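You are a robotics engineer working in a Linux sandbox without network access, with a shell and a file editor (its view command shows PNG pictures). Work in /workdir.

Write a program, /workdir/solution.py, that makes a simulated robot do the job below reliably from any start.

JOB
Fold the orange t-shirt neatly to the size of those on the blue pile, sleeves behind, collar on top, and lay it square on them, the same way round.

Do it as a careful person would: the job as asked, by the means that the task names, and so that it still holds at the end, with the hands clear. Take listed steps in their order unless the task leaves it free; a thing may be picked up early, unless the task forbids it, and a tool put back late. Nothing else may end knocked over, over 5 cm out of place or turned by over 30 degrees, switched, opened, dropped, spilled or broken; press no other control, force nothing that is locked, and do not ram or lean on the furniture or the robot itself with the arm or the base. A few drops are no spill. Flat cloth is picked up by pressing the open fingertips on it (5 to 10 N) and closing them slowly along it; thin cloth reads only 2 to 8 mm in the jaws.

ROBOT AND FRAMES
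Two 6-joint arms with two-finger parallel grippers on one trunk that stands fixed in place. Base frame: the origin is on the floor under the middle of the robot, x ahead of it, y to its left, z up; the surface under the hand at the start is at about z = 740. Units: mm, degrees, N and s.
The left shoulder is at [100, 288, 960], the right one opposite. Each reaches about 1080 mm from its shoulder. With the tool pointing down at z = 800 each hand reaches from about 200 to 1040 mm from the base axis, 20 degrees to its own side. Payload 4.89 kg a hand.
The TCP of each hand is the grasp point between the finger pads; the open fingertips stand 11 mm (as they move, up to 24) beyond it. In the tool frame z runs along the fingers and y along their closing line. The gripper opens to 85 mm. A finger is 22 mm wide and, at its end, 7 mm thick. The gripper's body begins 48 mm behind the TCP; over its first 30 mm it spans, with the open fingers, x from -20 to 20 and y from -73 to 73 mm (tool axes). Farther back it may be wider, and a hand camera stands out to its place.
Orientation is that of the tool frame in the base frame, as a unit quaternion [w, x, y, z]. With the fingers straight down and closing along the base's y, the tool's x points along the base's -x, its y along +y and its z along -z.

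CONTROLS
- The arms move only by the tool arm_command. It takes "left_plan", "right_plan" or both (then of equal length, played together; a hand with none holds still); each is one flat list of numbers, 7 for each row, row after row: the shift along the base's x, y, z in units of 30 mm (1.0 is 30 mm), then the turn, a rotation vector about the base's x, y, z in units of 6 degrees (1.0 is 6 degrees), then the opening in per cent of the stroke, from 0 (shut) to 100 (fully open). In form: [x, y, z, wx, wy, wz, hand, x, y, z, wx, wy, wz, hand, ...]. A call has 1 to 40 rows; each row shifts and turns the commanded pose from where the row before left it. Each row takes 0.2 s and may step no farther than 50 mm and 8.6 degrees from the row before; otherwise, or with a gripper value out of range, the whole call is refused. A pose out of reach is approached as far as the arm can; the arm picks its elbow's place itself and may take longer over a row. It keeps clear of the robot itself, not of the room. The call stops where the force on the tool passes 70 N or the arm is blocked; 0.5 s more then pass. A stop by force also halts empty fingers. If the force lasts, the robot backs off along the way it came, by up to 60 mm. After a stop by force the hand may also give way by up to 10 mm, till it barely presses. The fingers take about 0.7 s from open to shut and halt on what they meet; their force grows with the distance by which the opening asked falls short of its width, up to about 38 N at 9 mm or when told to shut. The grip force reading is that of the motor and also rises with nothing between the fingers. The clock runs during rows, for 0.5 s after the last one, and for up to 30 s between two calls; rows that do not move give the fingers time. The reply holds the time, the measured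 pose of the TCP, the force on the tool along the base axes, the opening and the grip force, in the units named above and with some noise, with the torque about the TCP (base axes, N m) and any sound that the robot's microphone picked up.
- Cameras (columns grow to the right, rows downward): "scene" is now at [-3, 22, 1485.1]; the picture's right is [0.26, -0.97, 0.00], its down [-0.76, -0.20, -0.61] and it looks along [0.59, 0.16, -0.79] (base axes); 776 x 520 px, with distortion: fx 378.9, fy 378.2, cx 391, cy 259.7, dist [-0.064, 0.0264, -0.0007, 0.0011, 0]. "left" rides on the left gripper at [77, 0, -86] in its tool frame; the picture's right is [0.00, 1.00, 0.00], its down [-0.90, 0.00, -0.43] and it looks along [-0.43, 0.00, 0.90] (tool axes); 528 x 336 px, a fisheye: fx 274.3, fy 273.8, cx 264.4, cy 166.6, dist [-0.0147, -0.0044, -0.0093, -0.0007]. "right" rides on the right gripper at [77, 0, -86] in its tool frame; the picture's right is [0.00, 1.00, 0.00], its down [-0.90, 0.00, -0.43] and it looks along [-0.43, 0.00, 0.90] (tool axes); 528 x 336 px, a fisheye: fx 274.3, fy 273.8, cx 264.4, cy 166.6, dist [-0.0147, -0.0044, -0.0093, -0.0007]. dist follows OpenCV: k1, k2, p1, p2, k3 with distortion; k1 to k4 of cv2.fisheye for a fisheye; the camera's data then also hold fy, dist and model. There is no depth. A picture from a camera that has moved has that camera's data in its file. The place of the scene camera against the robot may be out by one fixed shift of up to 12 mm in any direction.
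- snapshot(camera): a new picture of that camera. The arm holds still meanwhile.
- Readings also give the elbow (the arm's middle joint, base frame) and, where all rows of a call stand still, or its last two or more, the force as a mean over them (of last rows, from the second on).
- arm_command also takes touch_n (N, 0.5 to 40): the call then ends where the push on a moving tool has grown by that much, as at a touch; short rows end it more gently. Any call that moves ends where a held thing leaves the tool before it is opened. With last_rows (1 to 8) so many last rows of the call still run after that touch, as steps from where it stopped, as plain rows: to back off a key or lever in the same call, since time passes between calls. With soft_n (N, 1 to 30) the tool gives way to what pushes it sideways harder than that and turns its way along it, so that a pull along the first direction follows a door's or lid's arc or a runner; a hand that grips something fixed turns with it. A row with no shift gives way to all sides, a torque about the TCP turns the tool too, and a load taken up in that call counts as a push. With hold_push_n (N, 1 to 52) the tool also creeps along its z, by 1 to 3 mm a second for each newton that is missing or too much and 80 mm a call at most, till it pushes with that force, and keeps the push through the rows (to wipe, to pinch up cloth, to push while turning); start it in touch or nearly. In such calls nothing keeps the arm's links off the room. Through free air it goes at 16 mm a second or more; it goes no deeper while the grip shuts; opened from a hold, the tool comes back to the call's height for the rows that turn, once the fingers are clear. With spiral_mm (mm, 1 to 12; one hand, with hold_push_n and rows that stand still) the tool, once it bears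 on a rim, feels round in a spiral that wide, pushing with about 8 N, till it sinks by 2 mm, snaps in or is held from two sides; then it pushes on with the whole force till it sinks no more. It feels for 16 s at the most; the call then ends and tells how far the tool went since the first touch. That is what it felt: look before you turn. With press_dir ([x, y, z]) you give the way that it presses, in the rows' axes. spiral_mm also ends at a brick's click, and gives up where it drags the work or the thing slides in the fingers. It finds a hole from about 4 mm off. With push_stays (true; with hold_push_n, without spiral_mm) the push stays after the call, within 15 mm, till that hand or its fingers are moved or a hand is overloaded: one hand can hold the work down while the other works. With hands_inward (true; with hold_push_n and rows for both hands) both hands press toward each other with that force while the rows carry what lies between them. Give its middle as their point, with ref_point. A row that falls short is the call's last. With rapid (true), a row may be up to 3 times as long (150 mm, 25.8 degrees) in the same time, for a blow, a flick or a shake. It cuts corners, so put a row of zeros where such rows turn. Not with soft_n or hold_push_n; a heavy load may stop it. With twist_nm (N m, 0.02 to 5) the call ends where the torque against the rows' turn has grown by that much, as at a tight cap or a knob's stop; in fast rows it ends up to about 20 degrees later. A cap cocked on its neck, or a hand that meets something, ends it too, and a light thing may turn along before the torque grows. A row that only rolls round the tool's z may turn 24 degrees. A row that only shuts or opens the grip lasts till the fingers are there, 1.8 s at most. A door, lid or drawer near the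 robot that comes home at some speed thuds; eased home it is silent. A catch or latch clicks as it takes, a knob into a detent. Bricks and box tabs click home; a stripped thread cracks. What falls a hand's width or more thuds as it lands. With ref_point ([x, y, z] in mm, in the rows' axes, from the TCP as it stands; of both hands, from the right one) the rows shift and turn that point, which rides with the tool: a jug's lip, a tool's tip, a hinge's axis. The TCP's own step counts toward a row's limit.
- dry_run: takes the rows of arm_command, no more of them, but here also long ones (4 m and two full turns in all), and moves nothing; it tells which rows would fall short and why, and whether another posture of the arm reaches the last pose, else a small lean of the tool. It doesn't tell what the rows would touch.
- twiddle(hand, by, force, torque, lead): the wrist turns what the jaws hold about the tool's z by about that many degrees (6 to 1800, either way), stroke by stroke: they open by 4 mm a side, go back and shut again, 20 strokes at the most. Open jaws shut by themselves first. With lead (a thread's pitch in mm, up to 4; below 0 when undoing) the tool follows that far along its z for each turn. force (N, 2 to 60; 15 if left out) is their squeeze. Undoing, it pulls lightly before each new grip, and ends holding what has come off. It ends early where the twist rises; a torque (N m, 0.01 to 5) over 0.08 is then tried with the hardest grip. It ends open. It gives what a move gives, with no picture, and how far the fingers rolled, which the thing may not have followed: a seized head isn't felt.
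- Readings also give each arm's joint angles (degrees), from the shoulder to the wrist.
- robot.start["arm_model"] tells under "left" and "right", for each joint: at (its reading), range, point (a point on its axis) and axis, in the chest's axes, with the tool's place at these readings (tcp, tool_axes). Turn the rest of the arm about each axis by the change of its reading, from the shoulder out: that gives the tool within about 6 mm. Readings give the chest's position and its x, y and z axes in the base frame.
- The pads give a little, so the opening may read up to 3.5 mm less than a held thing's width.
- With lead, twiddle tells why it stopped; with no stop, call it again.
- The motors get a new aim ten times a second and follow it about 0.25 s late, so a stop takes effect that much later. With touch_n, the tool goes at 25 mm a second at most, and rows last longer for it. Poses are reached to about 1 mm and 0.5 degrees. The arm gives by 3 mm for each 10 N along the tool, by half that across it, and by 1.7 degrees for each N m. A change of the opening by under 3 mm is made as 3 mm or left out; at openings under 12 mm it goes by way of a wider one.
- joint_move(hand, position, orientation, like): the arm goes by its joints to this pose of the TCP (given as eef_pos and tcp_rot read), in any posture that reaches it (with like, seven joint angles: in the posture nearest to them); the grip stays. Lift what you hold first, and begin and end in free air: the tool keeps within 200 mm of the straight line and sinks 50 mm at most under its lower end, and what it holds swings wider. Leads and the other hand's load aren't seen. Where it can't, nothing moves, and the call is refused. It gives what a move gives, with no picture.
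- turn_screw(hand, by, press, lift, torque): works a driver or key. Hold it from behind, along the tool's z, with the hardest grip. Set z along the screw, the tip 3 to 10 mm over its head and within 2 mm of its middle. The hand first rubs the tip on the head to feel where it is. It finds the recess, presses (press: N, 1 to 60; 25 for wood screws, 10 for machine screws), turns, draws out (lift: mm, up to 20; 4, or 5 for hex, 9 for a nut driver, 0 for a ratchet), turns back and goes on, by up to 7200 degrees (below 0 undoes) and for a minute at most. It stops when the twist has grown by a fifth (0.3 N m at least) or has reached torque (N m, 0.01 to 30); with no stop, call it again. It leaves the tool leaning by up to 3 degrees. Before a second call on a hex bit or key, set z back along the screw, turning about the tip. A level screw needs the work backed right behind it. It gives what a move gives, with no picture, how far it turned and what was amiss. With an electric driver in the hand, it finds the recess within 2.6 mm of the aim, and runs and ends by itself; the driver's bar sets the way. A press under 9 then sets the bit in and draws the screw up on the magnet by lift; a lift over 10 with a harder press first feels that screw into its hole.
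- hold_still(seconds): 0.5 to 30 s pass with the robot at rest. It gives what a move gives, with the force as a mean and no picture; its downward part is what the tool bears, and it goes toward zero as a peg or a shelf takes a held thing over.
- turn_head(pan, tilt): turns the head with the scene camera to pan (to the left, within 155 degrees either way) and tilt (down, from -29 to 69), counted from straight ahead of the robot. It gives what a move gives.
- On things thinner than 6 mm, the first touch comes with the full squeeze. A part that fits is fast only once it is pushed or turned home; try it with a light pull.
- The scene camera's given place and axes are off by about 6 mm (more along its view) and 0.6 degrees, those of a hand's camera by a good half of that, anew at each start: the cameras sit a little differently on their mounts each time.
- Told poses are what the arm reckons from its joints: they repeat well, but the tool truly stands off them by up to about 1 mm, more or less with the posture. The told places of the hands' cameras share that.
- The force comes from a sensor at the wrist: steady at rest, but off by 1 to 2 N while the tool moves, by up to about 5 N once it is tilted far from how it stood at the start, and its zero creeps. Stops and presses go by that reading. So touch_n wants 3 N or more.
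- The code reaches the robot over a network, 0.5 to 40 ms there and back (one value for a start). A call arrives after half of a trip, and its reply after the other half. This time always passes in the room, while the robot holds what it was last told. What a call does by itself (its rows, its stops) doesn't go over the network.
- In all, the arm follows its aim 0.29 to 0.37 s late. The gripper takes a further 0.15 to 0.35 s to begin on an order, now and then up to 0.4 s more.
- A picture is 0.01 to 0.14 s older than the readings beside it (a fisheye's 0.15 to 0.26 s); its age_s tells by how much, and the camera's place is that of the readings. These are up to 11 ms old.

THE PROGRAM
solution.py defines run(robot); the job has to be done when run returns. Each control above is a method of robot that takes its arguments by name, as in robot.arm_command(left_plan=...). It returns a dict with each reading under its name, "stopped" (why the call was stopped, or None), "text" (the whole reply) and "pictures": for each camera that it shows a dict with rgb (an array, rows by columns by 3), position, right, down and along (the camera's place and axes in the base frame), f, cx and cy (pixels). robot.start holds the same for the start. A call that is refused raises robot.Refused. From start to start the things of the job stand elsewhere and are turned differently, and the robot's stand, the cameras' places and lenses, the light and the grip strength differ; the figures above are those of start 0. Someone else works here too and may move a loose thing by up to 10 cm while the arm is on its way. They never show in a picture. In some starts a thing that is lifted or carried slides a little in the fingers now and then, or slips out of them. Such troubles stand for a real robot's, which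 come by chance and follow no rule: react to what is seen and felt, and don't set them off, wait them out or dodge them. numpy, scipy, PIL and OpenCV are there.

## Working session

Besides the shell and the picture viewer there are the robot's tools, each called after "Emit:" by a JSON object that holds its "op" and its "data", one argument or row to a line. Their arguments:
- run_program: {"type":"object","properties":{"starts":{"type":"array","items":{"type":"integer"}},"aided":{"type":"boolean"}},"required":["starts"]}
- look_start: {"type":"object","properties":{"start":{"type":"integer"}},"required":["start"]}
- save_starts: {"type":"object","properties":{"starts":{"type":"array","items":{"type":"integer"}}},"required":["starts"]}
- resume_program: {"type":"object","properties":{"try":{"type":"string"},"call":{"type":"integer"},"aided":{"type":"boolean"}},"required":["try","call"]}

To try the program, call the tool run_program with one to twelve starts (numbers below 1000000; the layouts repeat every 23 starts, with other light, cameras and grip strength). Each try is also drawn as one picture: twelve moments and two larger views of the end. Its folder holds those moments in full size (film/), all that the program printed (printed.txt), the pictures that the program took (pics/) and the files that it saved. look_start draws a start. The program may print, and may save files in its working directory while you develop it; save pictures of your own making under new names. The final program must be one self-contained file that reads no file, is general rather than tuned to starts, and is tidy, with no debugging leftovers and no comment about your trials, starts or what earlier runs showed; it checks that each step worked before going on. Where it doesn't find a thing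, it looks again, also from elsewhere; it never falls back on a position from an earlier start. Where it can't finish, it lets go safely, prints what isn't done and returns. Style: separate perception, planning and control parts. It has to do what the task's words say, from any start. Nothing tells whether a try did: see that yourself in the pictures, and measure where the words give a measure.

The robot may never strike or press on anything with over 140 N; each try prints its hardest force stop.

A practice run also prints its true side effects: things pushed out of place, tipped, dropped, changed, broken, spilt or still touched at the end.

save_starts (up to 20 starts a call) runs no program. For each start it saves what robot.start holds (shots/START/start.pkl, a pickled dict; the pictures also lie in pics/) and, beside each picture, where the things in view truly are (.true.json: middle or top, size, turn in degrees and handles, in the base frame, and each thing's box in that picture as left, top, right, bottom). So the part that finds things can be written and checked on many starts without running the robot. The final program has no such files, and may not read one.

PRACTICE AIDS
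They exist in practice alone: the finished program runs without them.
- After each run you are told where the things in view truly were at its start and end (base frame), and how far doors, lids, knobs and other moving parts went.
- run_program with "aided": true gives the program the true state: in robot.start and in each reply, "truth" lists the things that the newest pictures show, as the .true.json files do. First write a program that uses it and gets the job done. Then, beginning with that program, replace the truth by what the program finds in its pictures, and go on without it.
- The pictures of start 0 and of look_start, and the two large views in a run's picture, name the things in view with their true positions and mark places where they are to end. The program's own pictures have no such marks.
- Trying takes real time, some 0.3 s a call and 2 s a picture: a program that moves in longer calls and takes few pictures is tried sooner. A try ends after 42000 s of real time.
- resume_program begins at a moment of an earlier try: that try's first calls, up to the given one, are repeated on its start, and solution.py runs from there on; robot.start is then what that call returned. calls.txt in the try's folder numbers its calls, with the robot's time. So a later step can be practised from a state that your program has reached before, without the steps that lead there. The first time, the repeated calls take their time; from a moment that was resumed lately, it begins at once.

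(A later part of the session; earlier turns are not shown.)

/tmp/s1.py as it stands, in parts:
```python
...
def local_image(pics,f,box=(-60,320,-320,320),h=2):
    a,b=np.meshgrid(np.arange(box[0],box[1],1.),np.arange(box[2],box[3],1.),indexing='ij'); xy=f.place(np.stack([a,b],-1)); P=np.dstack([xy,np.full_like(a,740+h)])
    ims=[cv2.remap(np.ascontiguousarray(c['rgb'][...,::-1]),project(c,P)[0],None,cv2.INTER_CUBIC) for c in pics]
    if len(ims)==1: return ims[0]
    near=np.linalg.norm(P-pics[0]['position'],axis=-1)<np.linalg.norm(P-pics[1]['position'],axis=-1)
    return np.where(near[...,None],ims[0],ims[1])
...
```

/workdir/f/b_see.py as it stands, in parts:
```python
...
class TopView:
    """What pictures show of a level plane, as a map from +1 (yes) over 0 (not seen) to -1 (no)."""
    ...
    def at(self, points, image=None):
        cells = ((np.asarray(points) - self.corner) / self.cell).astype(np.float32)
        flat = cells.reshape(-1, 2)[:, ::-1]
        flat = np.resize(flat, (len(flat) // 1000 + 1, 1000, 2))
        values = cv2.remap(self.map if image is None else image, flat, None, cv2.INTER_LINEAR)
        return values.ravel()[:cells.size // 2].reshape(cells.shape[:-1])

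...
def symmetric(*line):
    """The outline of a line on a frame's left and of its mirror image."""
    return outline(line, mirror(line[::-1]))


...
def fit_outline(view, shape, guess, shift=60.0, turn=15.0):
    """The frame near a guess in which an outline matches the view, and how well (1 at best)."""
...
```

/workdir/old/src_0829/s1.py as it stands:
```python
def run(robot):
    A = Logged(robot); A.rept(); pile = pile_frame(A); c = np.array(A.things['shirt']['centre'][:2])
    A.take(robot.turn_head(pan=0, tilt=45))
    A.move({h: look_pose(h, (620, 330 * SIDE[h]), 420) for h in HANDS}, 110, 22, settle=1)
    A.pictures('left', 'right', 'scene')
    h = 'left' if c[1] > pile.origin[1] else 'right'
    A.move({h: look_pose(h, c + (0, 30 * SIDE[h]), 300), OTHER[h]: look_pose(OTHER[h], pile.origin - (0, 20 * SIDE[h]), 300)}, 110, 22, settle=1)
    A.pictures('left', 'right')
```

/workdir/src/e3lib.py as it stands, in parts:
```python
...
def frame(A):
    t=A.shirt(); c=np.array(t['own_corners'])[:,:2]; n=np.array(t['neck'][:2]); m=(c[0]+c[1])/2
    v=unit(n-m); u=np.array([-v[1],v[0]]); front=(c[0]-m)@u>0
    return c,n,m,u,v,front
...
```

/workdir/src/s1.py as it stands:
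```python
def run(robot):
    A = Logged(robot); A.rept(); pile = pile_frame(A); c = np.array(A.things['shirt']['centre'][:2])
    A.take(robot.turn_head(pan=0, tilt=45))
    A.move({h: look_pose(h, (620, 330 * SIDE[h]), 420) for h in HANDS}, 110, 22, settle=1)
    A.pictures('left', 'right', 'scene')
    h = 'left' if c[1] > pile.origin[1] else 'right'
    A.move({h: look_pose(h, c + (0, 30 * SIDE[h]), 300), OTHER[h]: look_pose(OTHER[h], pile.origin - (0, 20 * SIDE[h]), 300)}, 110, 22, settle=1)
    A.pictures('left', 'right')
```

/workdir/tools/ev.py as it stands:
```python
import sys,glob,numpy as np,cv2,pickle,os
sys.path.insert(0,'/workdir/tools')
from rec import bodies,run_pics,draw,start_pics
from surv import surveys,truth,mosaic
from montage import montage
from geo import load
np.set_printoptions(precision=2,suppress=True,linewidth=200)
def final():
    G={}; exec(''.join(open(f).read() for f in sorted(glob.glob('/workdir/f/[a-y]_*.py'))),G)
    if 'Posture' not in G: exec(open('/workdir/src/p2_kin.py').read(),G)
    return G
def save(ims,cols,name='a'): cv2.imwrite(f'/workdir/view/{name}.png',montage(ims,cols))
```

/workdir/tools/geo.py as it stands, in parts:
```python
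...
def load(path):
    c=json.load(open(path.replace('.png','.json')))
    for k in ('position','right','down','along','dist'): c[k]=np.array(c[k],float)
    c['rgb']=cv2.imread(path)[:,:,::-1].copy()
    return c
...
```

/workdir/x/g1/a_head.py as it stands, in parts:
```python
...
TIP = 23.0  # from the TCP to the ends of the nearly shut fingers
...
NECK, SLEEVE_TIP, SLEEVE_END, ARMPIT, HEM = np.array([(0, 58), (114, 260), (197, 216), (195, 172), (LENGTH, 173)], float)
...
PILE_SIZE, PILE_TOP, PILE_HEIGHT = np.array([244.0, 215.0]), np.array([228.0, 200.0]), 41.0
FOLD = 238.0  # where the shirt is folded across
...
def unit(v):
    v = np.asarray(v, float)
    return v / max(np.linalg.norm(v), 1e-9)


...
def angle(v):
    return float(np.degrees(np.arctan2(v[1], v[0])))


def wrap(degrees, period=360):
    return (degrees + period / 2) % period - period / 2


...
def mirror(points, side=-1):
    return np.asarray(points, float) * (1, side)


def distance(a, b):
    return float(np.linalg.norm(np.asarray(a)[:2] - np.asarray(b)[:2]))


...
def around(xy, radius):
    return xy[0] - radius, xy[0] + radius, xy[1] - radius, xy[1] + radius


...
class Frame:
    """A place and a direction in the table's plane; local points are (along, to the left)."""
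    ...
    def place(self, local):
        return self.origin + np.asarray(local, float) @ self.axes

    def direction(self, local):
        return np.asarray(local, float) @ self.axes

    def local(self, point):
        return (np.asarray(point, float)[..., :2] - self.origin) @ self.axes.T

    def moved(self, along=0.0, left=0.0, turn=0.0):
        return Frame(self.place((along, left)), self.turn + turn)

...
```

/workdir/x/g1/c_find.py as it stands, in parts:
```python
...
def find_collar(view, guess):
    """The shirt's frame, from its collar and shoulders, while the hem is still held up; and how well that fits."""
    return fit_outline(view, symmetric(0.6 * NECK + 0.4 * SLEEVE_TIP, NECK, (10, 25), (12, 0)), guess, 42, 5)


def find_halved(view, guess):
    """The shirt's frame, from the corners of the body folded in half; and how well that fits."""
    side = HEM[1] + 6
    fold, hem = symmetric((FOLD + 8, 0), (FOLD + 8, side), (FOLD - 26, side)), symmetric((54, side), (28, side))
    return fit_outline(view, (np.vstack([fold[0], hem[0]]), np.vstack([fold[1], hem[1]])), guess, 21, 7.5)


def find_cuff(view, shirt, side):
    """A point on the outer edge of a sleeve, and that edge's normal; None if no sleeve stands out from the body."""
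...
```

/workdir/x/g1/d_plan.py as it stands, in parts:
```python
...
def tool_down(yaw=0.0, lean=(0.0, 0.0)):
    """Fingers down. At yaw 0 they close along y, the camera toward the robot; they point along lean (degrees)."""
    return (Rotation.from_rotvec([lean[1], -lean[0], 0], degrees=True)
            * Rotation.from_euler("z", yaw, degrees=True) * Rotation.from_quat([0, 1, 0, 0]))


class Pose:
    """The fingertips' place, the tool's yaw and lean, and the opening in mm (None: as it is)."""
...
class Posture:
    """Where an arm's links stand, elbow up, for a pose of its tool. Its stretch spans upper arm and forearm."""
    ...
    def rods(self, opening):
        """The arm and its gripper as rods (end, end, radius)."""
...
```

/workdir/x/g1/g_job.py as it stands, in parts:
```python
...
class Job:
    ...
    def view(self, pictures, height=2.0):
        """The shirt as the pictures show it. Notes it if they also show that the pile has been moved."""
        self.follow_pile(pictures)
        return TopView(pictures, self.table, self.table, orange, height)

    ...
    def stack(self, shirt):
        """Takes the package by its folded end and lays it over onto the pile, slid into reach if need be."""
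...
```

View /workdir/view/b.png

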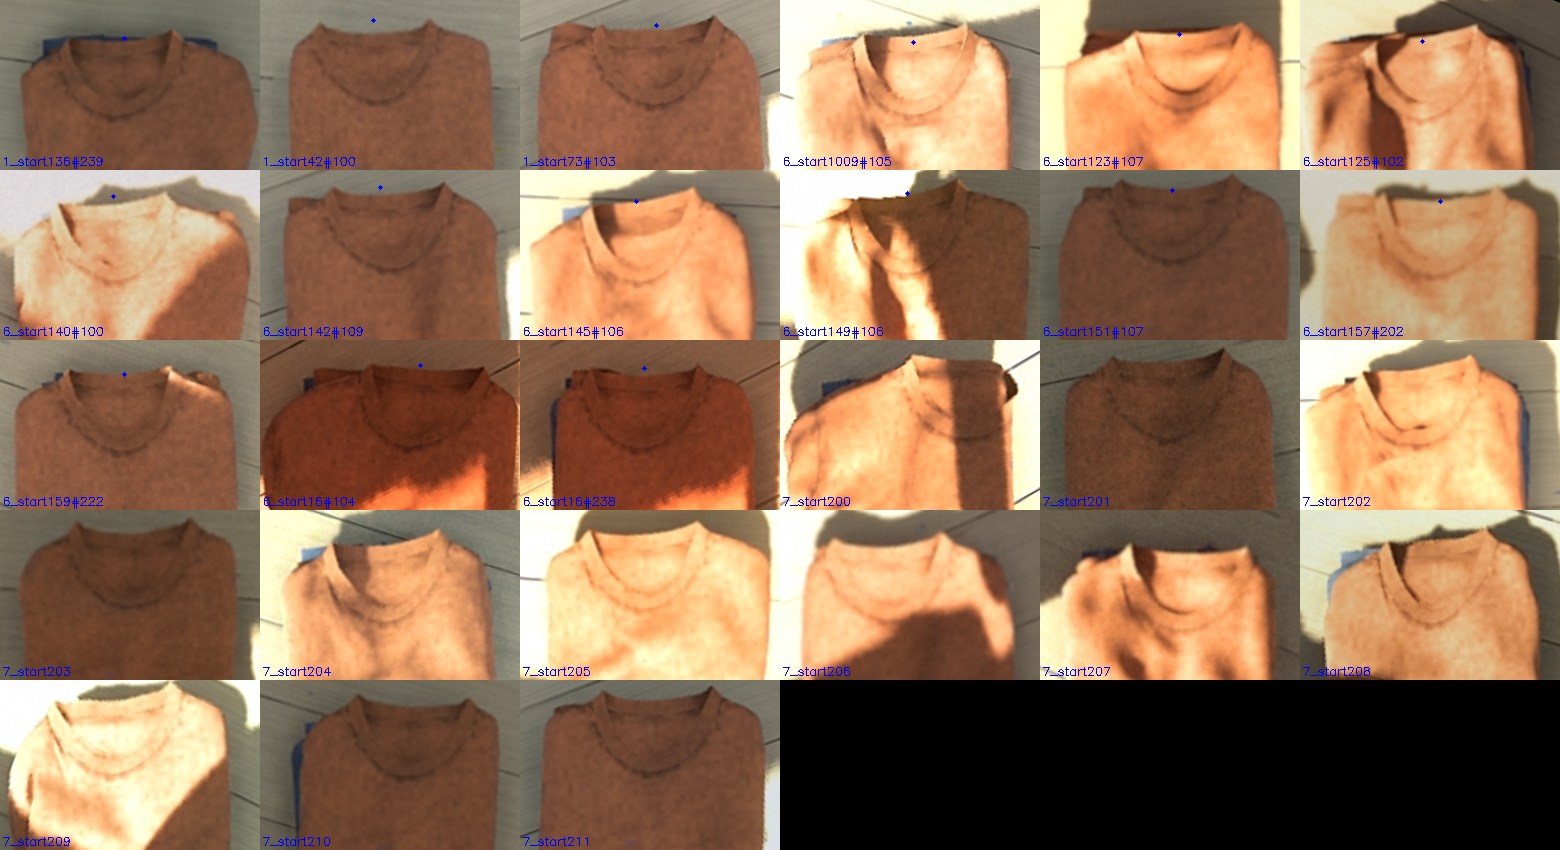

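```bash
cd /workdir; cat > /tmp/x3.py <<'E'
from s1 import *
F=pickle.load(open('/tmp/finals.pkl','rb'))
SC=symmetric((24, 62), (45, 55), (63, 42), (75, 22), (80, 0))
def scan(view, frame, seam, sl=(20,70)):
    points, normals = frame.place(seam[0]), frame.direction(seam[1])
    grid=np.stack(np.meshgrid(np.arange(-sl[0], sl[0]+1, 2.0), np.arange(-sl[1], sl[1]+1, 2.0)), -1).reshape(-1, 1, 2)
    shifts = frame.direction(grid)
    colours=view.layers[0][0]
    shade = cv2.GaussianBlur(np.log(colours.sum(-1) + 20), (0, 0), 1.5 / view.cell)
    inner, on, outer = (view.at(points + shifts + offset * normals, shade) for offset in (-7, 0, 7))
    return grid[:,0],np.percentile(np.minimum(inner, outer) - on, 40, axis=1)
E_=[]
for name,c,(o,t),neck in F:
    pile=Frame(o,t); view=TopView([c],around(pile.origin,200),None,orange,PILE_HEIGHT+14,1.5)
    g,d=scan(view,pile.moved(-120),SC)
    b=g[d.argmax()]; far=np.abs(g[:,1]-b[1])>25
    print('%-20s'%name,'best',b,'%.4f'%d.max(),'second %.4f'%d[far].max(),g[far][d[far].argmax()],'truth',None if neck is None else (neck+(120,0)).round())
    if neck is not None: E_.append(b-neck-(120,0))
E_=np.array(E_); print(E_.mean(0),E_.std(0),np.abs(E_).max(0))
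E
cd /tmp && python3 x3.py
```

```text
027_start43#101      best [10.  0.] 0.0262 second -0.0069 [ 4. 28.] truth [13.  0.]
027_start59#107      best [12. 14.] 0.0205 second -0.0181 [ 4. 60.] truth [ 8. 19.]
028_start33#97       best [6. 4.] 0.0157 second -0.0141 [ 0. 34.] truth [ 7. 15.]
028_start44#101      best [4. 8.] 0.0266 second -0.0079 [ 0. 54.] truth [13.  9.]
028_start46#98       best [20. -2.] 0.0064 second -0.0084 [18. 26.] truth [24.  8.]
028_start49#109      best [ 0. 38.] -0.0025 second -0.0122 [ 12. -68.] truth [ 5. 11.]
029_start37#94       best [ 6. -8.] 0.0434 second -0.0146 [-20.  60.] truth [ 8. -3.]
029_start38#174      best [16. 22.] 0.0357 second -0.0045 [20. -6.] truth [11. 25.]
029_start39#95       best [ 4. 12.] 0.0035 second -0.0058 [18. 66.] truth [ 3. 11.]
029_start41#286      best [ 4. 12.] 0.0401 second -0.0055 [-20.  68.] truth [ 7. 13.]
029_start45#105      best [-2. -8.] 0.0063 second -0.0003 [-12.  50.] truth [ 1. -7.]
029_start53#102      best [  8. -12.] 0.0338 second 0.0017 [-2. 14.] truth [ 14. -12.]
030_start28#96       best [-2. 18.] 0.0400 second -0.0089 [-4. 44.] truth [ 5. 16.]
030_start31#100      best [14. 10.] 0.0361 second -0.0249 [ 12. -16.] truth [18. 10.]
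030_start32#149      best [-4.  0.] 0.0357 second -0.0063 [16. 52.] truth [ 9. -2.]
030_start35#93       best [ 2. 22.] 0.0367 second -0.0088 [ 2. 48.] truth [ 9. 28.]
030_start40#100      best [4. 6.] 0.0251 second -0.0013 [ 18. -52.] truth [8. 7.]
030_start41#144      best [12. -4.] 0.0380 second -0.0038 [-16.  58.] truth [18.  2.]
030_start48#102      best [ 0. 10.] 0.0299 second -0.0142 [-2. 40.] truth [ 5. 16.]
030_start52#97       best [  4. -10.] 0.0316 second -0.0131 [-10.  54.] truth [ 3. -9.]
030_start57#131      best [10. 18.] -0.0017 second -0.0060 [18. 52.] truth [  7. -11.]
030_start70#94       best [-6.  2.] 0.0532 second -0.0182 [-12.  62.] truth [-1. -1.]
031_start118#124     best [4. 8.] 0.0126 second -0.0209 [ -2. -18.] truth [ 6. 15.]
031_start122#95      best [-6. -8.] 0.0398 second -0.0101 [ 6. 64.] truth [ 1. -5.]
031_start128#146     best [-14.  14.] 0.0438 second 0.0013 [  2. -32.] truth [-5. 17.]
031_start129#96      best [ 2. 58.] -0.0040 second -0.0040 [10.  2.] truth [7. 0.]
031_start130#101     best [6. 6.] 0.0050 second -0.0059 [-2. 46.] truth [8. 1.]
031_start133#131     best [ 12. -16.] 0.0356 second -0.0151 [-2. 52.] truth [ 7. -1.]
031_start135#103     best [-16.   2.] 0.0115 second -0.0087 [ -6. -54.] truth [10. -6.]
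031_start136#103     best [  0. -26.] 0.0346 second -0.0050 [ 6. 58.] truth [  3. -22.]
031_start136#239     best [ 12. -12.] 0.0376 second -0.0007 [ 6. 36.] truth [13. -6.]
031_start42#100      best [ -4. -12.] 0.0182 second -0.0009 [ 2. 52.] truth [ -4. -17.]
031_start73#103      best [0. 2.] 0.0465 second -0.0050 [ -4. -24.] truth [0. 6.]
036_start1009#105    best [8. 2.] 0.0242 second -0.0087 [18. 32.] truth [17.  4.]
036_start123#107     best [-12.  24.] 0.0266 second -0.0085 [  6. -46.] truth [10. 10.]
036_start125#102     best [ 14. -12.] 0.0300 second -0.0126 [ 6. 38.] truth [16. -7.]
036_start140#100     best [  6. -20.] 0.0195 second -0.0077 [-16. -62.] truth [  1. -17.]
036_start142#109     best [-6. -4.] 0.0398 second -0.0034 [ -4. -38.] truth [-7. -9.]
036_start145#106     best [  8. -18.] 0.0207 second -0.0002 [ 0. 12.] truth [  6. -13.]
036_start149#106     best [-20.  56.] -0.0055 second -0.0152 [-6. 20.] truth [-2. -2.]
036_start151#107     best [-14.   4.] 0.0538 second -0.0083 [ 4. 32.] truth [-5.  2.]
036_start157#202     best [2. 4.] 0.0430 second -0.0155 [-16. -26.] truth [ 6. 10.]
036_start159#222     best [ 6. -8.] 0.0171 second -0.0048 [-2. 50.] truth [ 9. -6.]
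036_start16#104      best [ 2. 28.] 0.0248 second 0.0009 [  8. -14.] truth [ 0. 31.]
036_start16#238      best [ 4. -6.] 0.0199 second -0.0029 [16. 48.] truth [ 4. -6.]
037_start200         best [-6. 54.] 0.0255 second -0.0068 [6. 8.] truth None
037_start201         best [-6. -2.] 0.0234 second -0.0080 [  8. -40.] truth None
037_start202         best [  0. -16.] 0.0484 second -0.0106 [-10.  42.] truth None
037_start203         best [-8.  0.] 0.0190 second -0.0056 [16. 26.] truth None
037_start204         best [ 6. -8.] 0.0386 second -0.0162 [-6. 64.] truth None
037_start205         best [-6. -8.] 0.0245 second -0.0082 [ 4. 56.] truth None
037_start206         best [  4. -24.] 0.0033 second -0.0098 [ 20. -70.] truth None
037_start207         best [16. 12.] 0.0419 second -0.0238 [  2. -50.] truth None
037_start208         best [-4.  4.] 0.0199 second -0.0105 [-4. 48.] truth None
037_start209         best [-10. -20.] 0.0564 second -0.0096 [12. 10.] truth None
037_start210         best [-10.  20.] 0.0396 second -0.0107 [ -4. -24.] truth None
037_start211         best [-12.   4.] 0.0351 second 0.0001 [-16. -26.] truth None
[-4.01  2.1 ] [ 6.36 14.41] [25.76 58.19]
```

```bash
cd /workdir; cat > /tmp/x4.py <<'E'
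from s1 import *
import importlib.util
def P(run,n):
    c=load(f'/workdir/runs/{run}/pics/{n}.png'); c['bodies']=[]; return c
run='037_start200'
A=[P(run,'064_left'),P(run,'065_right')]; B=[P(run,'070_left'),P(run,'071_right')]
mid=(B[0]['position'][:2]+B[1]['position'][:2])/2+(15,0); print(mid)
v=TopView(B,around(mid,420))
best=max((find_halved(v,Frame(mid,t).moved(-130)) for t in range(-25,26,10)),key=lambda f:f[1]) if 0 else max((find_halved(v,Frame(mid,t).moved(-130)) for t in list(range(-20,21,10))+list(range(160,201,10))),key=lambda f:f[1])
f=best[0]; print(f.origin,f.turn,best[1])
ims=[]
for pics in (A[:1],A[1:],B,[P(run,'088_left')]):
    im=local_image(pics,f).copy()
    line=np.array([NECK,SLEEVE_TIP,SLEEVE_END,ARMPIT,(FOLD,173)]); line=np.vstack([line,mirror(line[::-1])])
    cv2.polylines(im,[(line[:,::-1]+(320,60)).astype(np.int32)],True,(0,255,0),1); ims.append(im)
for s in (-1,1):
    c=find_cuff(v,f,s); print(s,f.local(c[0]),f.axes@c[1])
save(ims,2)
E
cd /tmp && python3 x4.py
```

```text
[641.95 179.9 ]
[540.51 214.26] -14.351035767292627 0.7502682209014893
-1 [ 155.   -220.43] [ 0.48 -0.88]
1 [155.   210.86] [0.32 0.95]
```

View /workdir/view/a.png

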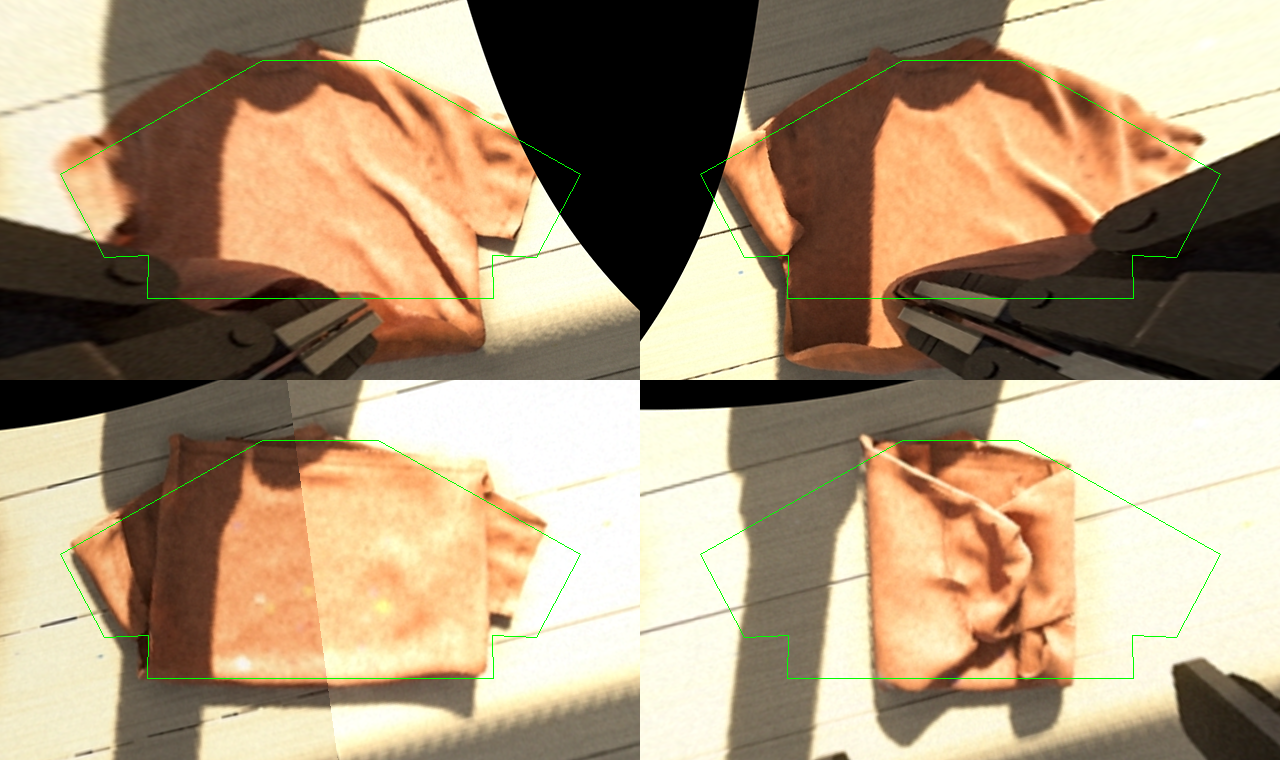

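```bash
cd /workdir; cat > /tmp/x5.py <<'E'
"""collect the pictures at the collar look of every run, with the folding place"""
from s1 import *
def tip(c):
    ax=np.array([c['right'],c['down'],c['along']])
    T=np.array([[0,1,0],[-0.9026,0,-0.4305],[-0.4305,0,0.9026]])
    R=ax.T@T
    return c['position']+R@np.array([-77,0,86+TIP]),R
out=[]
for d in sorted(glob.glob('/workdir/runs/02[7-9]*')+glob.glob('/workdir/runs/03*')):
    run=os.path.basename(d)
    fs=sorted(glob.glob(d+'/pics/*.png'),key=lambda f:int(os.path.basename(f).split('_')[0]))
    for a,b in zip(fs,fs[1:]):
        if 'left' not in a or 'right' not in b or int(os.path.basename(b).split('_')[0])!=int(os.path.basename(a).split('_')[0])+1: continue
        A,B=load(a),load(b); (ta,Ra),(tb,Rb)=tip(A),tip(B)
        if abs(ta[2]-895)<6 and abs(tb[2]-895)<6 and 280<distance(ta,tb)<400:
            def pose(t,R,hand):
                rot=Rotation.from_matrix(R); fw=R[:,2]; lean=unit(fw[:2])*np.degrees(np.arccos(np.clip(-fw[2],-1,1)))
                yaw=-(tool_down(0,lean).inv()*rot).as_rotvec(degrees=True)[2]; return Pose(t,yaw,lean)
            bod=Posture('left',pose(ta,Ra,'left')).rods(2)+Posture('right',pose(tb,Rb,'right')).rods(2)
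            A['bodies']=B['bodies']=bod
            mid=(ta+tb)[:2]/2; t0=angle(ta-tb)-90
            look=(A['position']+B['position'])[:2]/2
            # the collar lies on the side to which the cameras look
            v=TopView([A,B],around(mid,450))
            opts=[(find_collar(v,Frame(mid,t).moved(-185))[1],t) for t in (t0,t0+180)]
            t=max(opts)[1]
            out.append((run+'/'+os.path.basename(a)[:3],[A,B],(Frame(mid,t).moved(-200).origin,t)))
pickle.dump(out,open('/tmp/collars.pkl','wb')); print(len(out))
E
cd /tmp && python3 x5.py; cat > /tmp/x6.py <<'E'
from s1 import *
ims=[]
S=symmetric(0.6 * NECK + 0.4 * SLEEVE_TIP, NECK, (10, 25), (12, 0))
for name,pics,(o,t) in pickle.load(open('/tmp/collars.pkl','rb')):
    place=Frame(o,t); v=TopView(pics,around(o,450)); 
    a,ma=find_collar(v,place.moved(15)); b,mb=fit_outline(v,S,place.moved(15),70,12.5)
    flag='<<<' if distance(a.origin,b.origin)>12 else ''
    print('%-22s'%name,place.local(a.origin).round(),'%5.1f %.2f'%(wrap(a.turn-t),ma),place.local(b.origin).round(),'%5.1f %.2f'%(wrap(b.turn-t),mb),flag)
    if flag or 'start200' in name:
        im=local_image(pics,place,(-80,240,-300,300)).copy()
        for f,col in ((a,(0,255,0)),(b,(255,0,0))):
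            for p in place.local(f.place(S[0])): cv2.circle(im,(int(p[1]+300),int(p[0]+80)),2,col,-1)
        cv2.putText(im,name,(4,14),0,.5,(255,0,0)); ims.append(im)
save(ims,3)
E
python3 x6.py
```

```text
66
027_start43/060        [ -1. -20.]   1.8 0.82 [ -1. -20.]   1.8 0.82 
027_start59/061        [-1. -3.]  -1.7 0.79 [-1. -3.]  -1.7 0.79 
028_start33/062        [-6. -4.]  -3.0 0.79 [-6. -4.]  -3.0 0.79 
028_start44/060        [-10. -13.]   0.0 0.79 [-10. -13.]   0.0 0.79 
028_start46/064        [-12.   8.]  -3.1 0.73 [-12.   8.]  -3.1 0.73 
028_start49/078        [ -8. -16.]  -2.7 0.76 [ -8. -16.]  -2.7 0.76 
029_start37/059        [-13.  -5.]  -2.9 0.69 [-13.  -5.]  -2.9 0.69 
029_start38/096        [ 3. -6.]   1.4 0.81 [ 3. -6.]   1.4 0.81 
029_start38/155        [-11.  16.]  -4.3 0.82 [-11.  16.]  -4.3 0.82 
029_start39/060        [-12. -10.]   0.3 0.74 [-12. -10.]   0.3 0.74 
029_start41/156        [-7. 17.]  -0.8 0.82 [-7. 17.]  -0.8 0.82 
029_start41/214        [-20.  -2.]   1.1 0.82 [-20.  -2.]   1.1 0.82 
029_start41/269        [-17.   7.]   0.0 0.83 [-17.   7.]   0.0 0.83 
029_start45/060        [24.  5.]  -3.1 0.89 [24.  5.]  -3.1 0.89 
029_start53/061        [ 13. -17.]   2.2 0.79 [ 13. -17.]   2.2 0.79 
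029_start53/236        [-10.   8.]  -0.9 0.79 [-10.   8.]  -0.9 0.79 
030_start28/061        [  1. -14.]   0.5 0.80 [  1. -14.]   0.5 0.80 
030_start31/059        [-22. -15.]   3.6 0.65 [-22. -15.]   3.6 0.65 
030_start32/123        [-4.  6.]  -0.9 0.77 [-4.  6.]  -0.9 0.77 
030_start35/058        [ -4. -24.]   2.7 0.79 [ -4. -24.]   2.7 0.79 
030_start40/061        [16. -2.]   2.3 0.70 [16. -2.]   2.3 0.70 
030_start41/112        [ 6. 10.]  -2.6 0.81 [ 6. 10.]  -2.6 0.81 
030_start48/061        [-1.  7.]  -1.8 0.73 [-1.  7.]  -1.8 0.73 
030_start52/063        [  8. -18.]   0.5 0.71 [  8. -18.]   0.5 0.71 
030_start57/096        [-16. -24.]  -2.5 0.79 [-16. -24.]  -2.5 0.79 
030_start70/059        [ 1. -5.]   2.0 0.81 [ 1. -5.]   2.0 0.81 
030_start73/094        [64. 43.]  -1.3 0.23 [90. 90.]  -9.6 0.53 <<<
031_start118/095       [-16. -36.]   4.2 0.75 [-16. -36.]   4.2 0.75 
031_start122/060       [-4. 25.]  -4.9 0.78 [-4. 25.]  -4.9 0.78 
031_start125/094       [-27.  -5.]  -2.7 0.77 [-27.  -5.]  -2.7 0.77 
031_start128/121       [ -9. -21.]   3.1 0.75 [ -9. -21.]   3.1 0.75 
031_start129/060       [ 7. -6.]   0.2 0.84 [ 7. -6.]   0.2 0.84 
031_start130/062       [ -9. -18.]  -1.0 0.78 [ -9. -18.]  -1.0 0.78 
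031_start133/093       [-13. -16.]  -0.5 0.79 [-13. -16.]  -0.5 0.79 
031_start135/062       [  8. -11.]   0.1 0.64 [  8. -11.]   0.1 0.64 
031_start136/062       [ -8. -19.]  -0.1 0.71 [ -8. -19.]  -0.1 0.71 
031_start136/224       [-1. -9.]  -5.1 0.70 [-1. -9.]  -5.1 0.70 
031_start42/059        [  8. -21.]   2.3 0.73 [  8. -21.]   2.3 0.73 
031_start73/058        [ 12. -13.]  -0.4 0.68 [ 12. -13.]  -0.4 0.68 
036_start1009/064      [ -5. -29.]   4.7 0.77 [ -5. -29.]   4.7 0.77 
036_start123/066       [ 16. -26.]   2.9 0.80 [ 16. -26.]   2.9 0.80 
036_start125/067       [-24.  -1.]  -2.4 0.75 [-24.  -1.]  -2.4 0.75 
036_start140/065       [ 7. -4.]  -1.6 0.88 [ 7. -4.]  -1.6 0.88 
036_start142/064       [ 7. -1.]  -3.9 0.73 [ 7. -1.]  -3.9 0.73 
036_start145/065       [ -2. -14.]   0.3 0.80 [ -2. -14.]   0.3 0.80 
036_start149/065       [  8. -16.]   0.4 0.81 [  8. -16.]   0.4 0.81 
036_start151/066       [-10. -37.]   4.1 0.73 [-10. -37.]   4.1 0.73 
036_start157/174       [-9. 15.]  -2.2 0.77 [-9. 15.]  -2.2 0.77 
036_start159/140       [-7.  7.]   2.9 0.74 [-7.  7.]   2.9 0.74 
036_start159/197       [-13.  17.]  -3.2 0.80 [-13.  17.]  -3.2 0.80 
036_start16/070        [-21.   0.]   2.5 0.19 [-21.   0.]   2.5 0.19 
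036_start16/223        [-18. -33.]   3.4 0.27 [-18. -33.]   3.4 0.27 
037_start200/064       [-37.  30.]  -2.7 0.52 [-47. -11.]   1.8 0.73 <<<
037_start201/065       [-11. -11.]   1.7 0.85 [-11. -11.]   1.7 0.85 
037_start202/175       [ -6. -18.]   2.9 0.77 [ -6. -18.]   2.9 0.77 
037_start202/259       [  7. -44.]   2.9 0.81 [  7. -44.]   2.9 0.81 
037_start202/319       [-25. -15.]   3.6 0.82 [-25. -15.]   3.6 0.82 
037_start203/063       [ 5. 26.]  -4.1 0.75 [ 5. 26.]  -4.1 0.75 
037_start204/066       [-15. -19.]   2.7 0.79 [-15. -19.]   2.7 0.79 
037_start205/064       [ 19. -27.]   0.6 0.77 [ 19. -27.]   0.6 0.77 
037_start206/065       [15. 10.]  -0.9 0.78 [15. 10.]  -0.9 0.78 
037_start207/127       [-30.  -8.]   2.4 0.70 [-29. -18.]   3.6 0.71 
037_start208/065       [-11.   1.]  -3.4 0.71 [-11.   1.]  -3.4 0.71 
037_start209/064       [ 17. -15.]   2.9 0.81 [ 17. -15.]   2.9 0.81 
037_start210/146       [-2. 14.]  -0.9 0.82 [-2. 14.]  -0.9 0.82 
037_start211/065       [18. -2.]  -2.1 0.70 [18. -2.]  -2.1 0.70 
```

View /workdir/view/a.png

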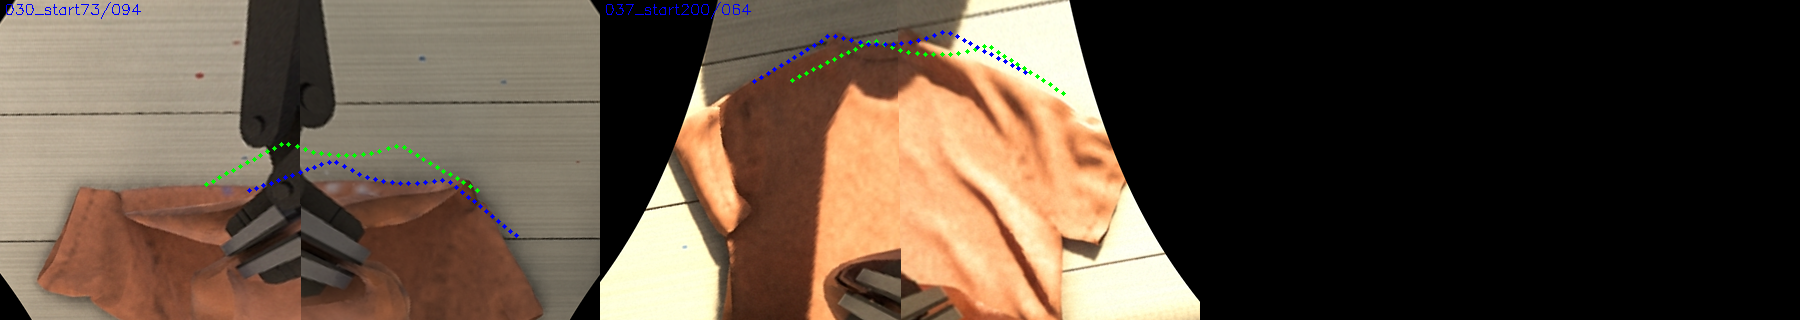

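```bash
cd /workdir; cat > /tmp/x7.py <<'E'
from s1 import *
F=pickle.load(open('/tmp/finals.pkl','rb'))
LINE=np.array([(24, 62), (45, 55), (63, 42), (75, 22), (80, 0)],float)
def scan(view, frame, seam, sl=(20,70),off=7,pc=40,blur=1.5):
    points, normals = frame.place(seam[0]), frame.direction(seam[1])
    grid=np.stack(np.meshgrid(np.arange(-sl[0], sl[0]+1, 2.0), np.arange(-sl[1], sl[1]+1, 2.0)), -1).reshape(-1, 1, 2)
    shifts = frame.direction(grid)
    colours=view.layers[0][0]
    shade = cv2.GaussianBlur(np.log(colours.sum(-1) + 20), (0, 0), blur / view.cell)
    inner, on, outer = (view.at(points + shifts + offset * normals, shade) for offset in (-off, 0, off))
    return grid[:,0],np.percentile(np.minimum(inner, outer) - on, pc, axis=1)
V=[(name,Frame(o,t),TopView([c],around(o,200),None,orange,PILE_HEIGHT+14,1.5),neck) for name,c,(o,t),neck in F]
for label,scales,turns in (('1',[(1,1)],[0]),('w',[(1,1),(1,.88)],[0]),('wt',[(1,1),(1,.88)],[-8,0,8]),('wd',[(1,1),(1,.88),(.9,1),(.9,.88)],[0])):
    pos,nul,err=[],[],[]
    for name,pile,view,neck in V:
        def best(fr):
            r=[]
            for s in scales:
                for t in turns:
                    g,d=scan(view,fr.moved(turn=t),symmetric(*LINE*s)); r.append((d.max(),g[d.argmax()][1]))
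            return max(r)
        d,y=best(pile.moved(-120)); pos.append(d); nul.append(best(pile.moved(turn=180).moved(-100))[0])
        if neck is not None: err.append((d,y-neck[1]))
    err=np.array(err)
    print(label,'lowest',np.sort(pos)[:8].round(4)*1000,'null top',np.sort(nul)[-6:].round(4)*1000,'wrong ones',(err[np.abs(err[:,1])>16]*(1000,1)).round(1).tolist())
E
cd /tmp && python3 x7.py; sed -i 's/b,mb=fit_outline(v,S,place.moved(15),70,12.5)/b,mb=fit_outline(v,S,place,56,5)/' x6.py; python3 x6.py | awk '/<<</ || $NF<0.68'
```

```text
1 lowest [-5.5 -4.  -2.5 -1.7  3.3  3.5  5.   6.3] null top [ 5.1  6.3  7.5  7.9 11.1 11.3] wrong ones [[-2.5, 27.1], [-1.7, 29.4], [-4.0, 57.8], [-5.5, 58.2]]
w lowest [-1.7  6.6  9.2  9.8 17.3 18.7 19.6 20.5] null top [ 7.9  8.2  9.7  9.7 11.1 11.3] wrong ones [[-1.7, 29.4], [9.2, 16.8]]
wt lowest [ 1.6  9.8 11.9 18.3 18.7 26.1 26.3 26.3] null top [ 9.7  9.8 11.1 11.2 11.3 19.5] wrong ones [[1.6, 25.4], [50.3, 16.1]]
wd lowest [ 4.1  6.6  9.2 18.7 22.1 25.5 29.4 30. ] null top [ 9.5  9.7 10.1 11.1 11.3 11.8] wrong ones [[4.1, 29.4], [9.2, 16.8], [56.8, 16.1]]
028_start33/062        [-6. -4.]  -3.0 0.79 [ -5. -23.]   1.1 0.77 <<<
030_start31/059        [-22. -15.]   3.6 0.65 [-22. -15.]   3.5 0.65 
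030_start52/063        [  8. -18.]   0.5 0.71 [6. 6.]  -3.8 0.73 <<<
030_start73/094        [64. 43.]  -1.3 0.23 [61. 43.]  -2.2 0.20 
031_start128/121       [ -9. -21.]   3.1 0.75 [-7. -9.]   4.2 0.65 
031_start135/062       [  8. -11.]   0.1 0.64 [  8. -11.]   0.1 0.64 
036_start123/066       [ 16. -26.]   2.9 0.80 [ 20. -41.]   6.1 0.79 <<<
036_start16/070        [-21.   0.]   2.5 0.19 [-22.   3.]   2.5 0.19 
036_start16/223        [-18. -33.]   3.4 0.27 [-22. -29.]   0.4 0.28 
037_start200/064       [-37.  30.]  -2.7 0.52 [-47. -14.]   2.3 0.73 <<<
```

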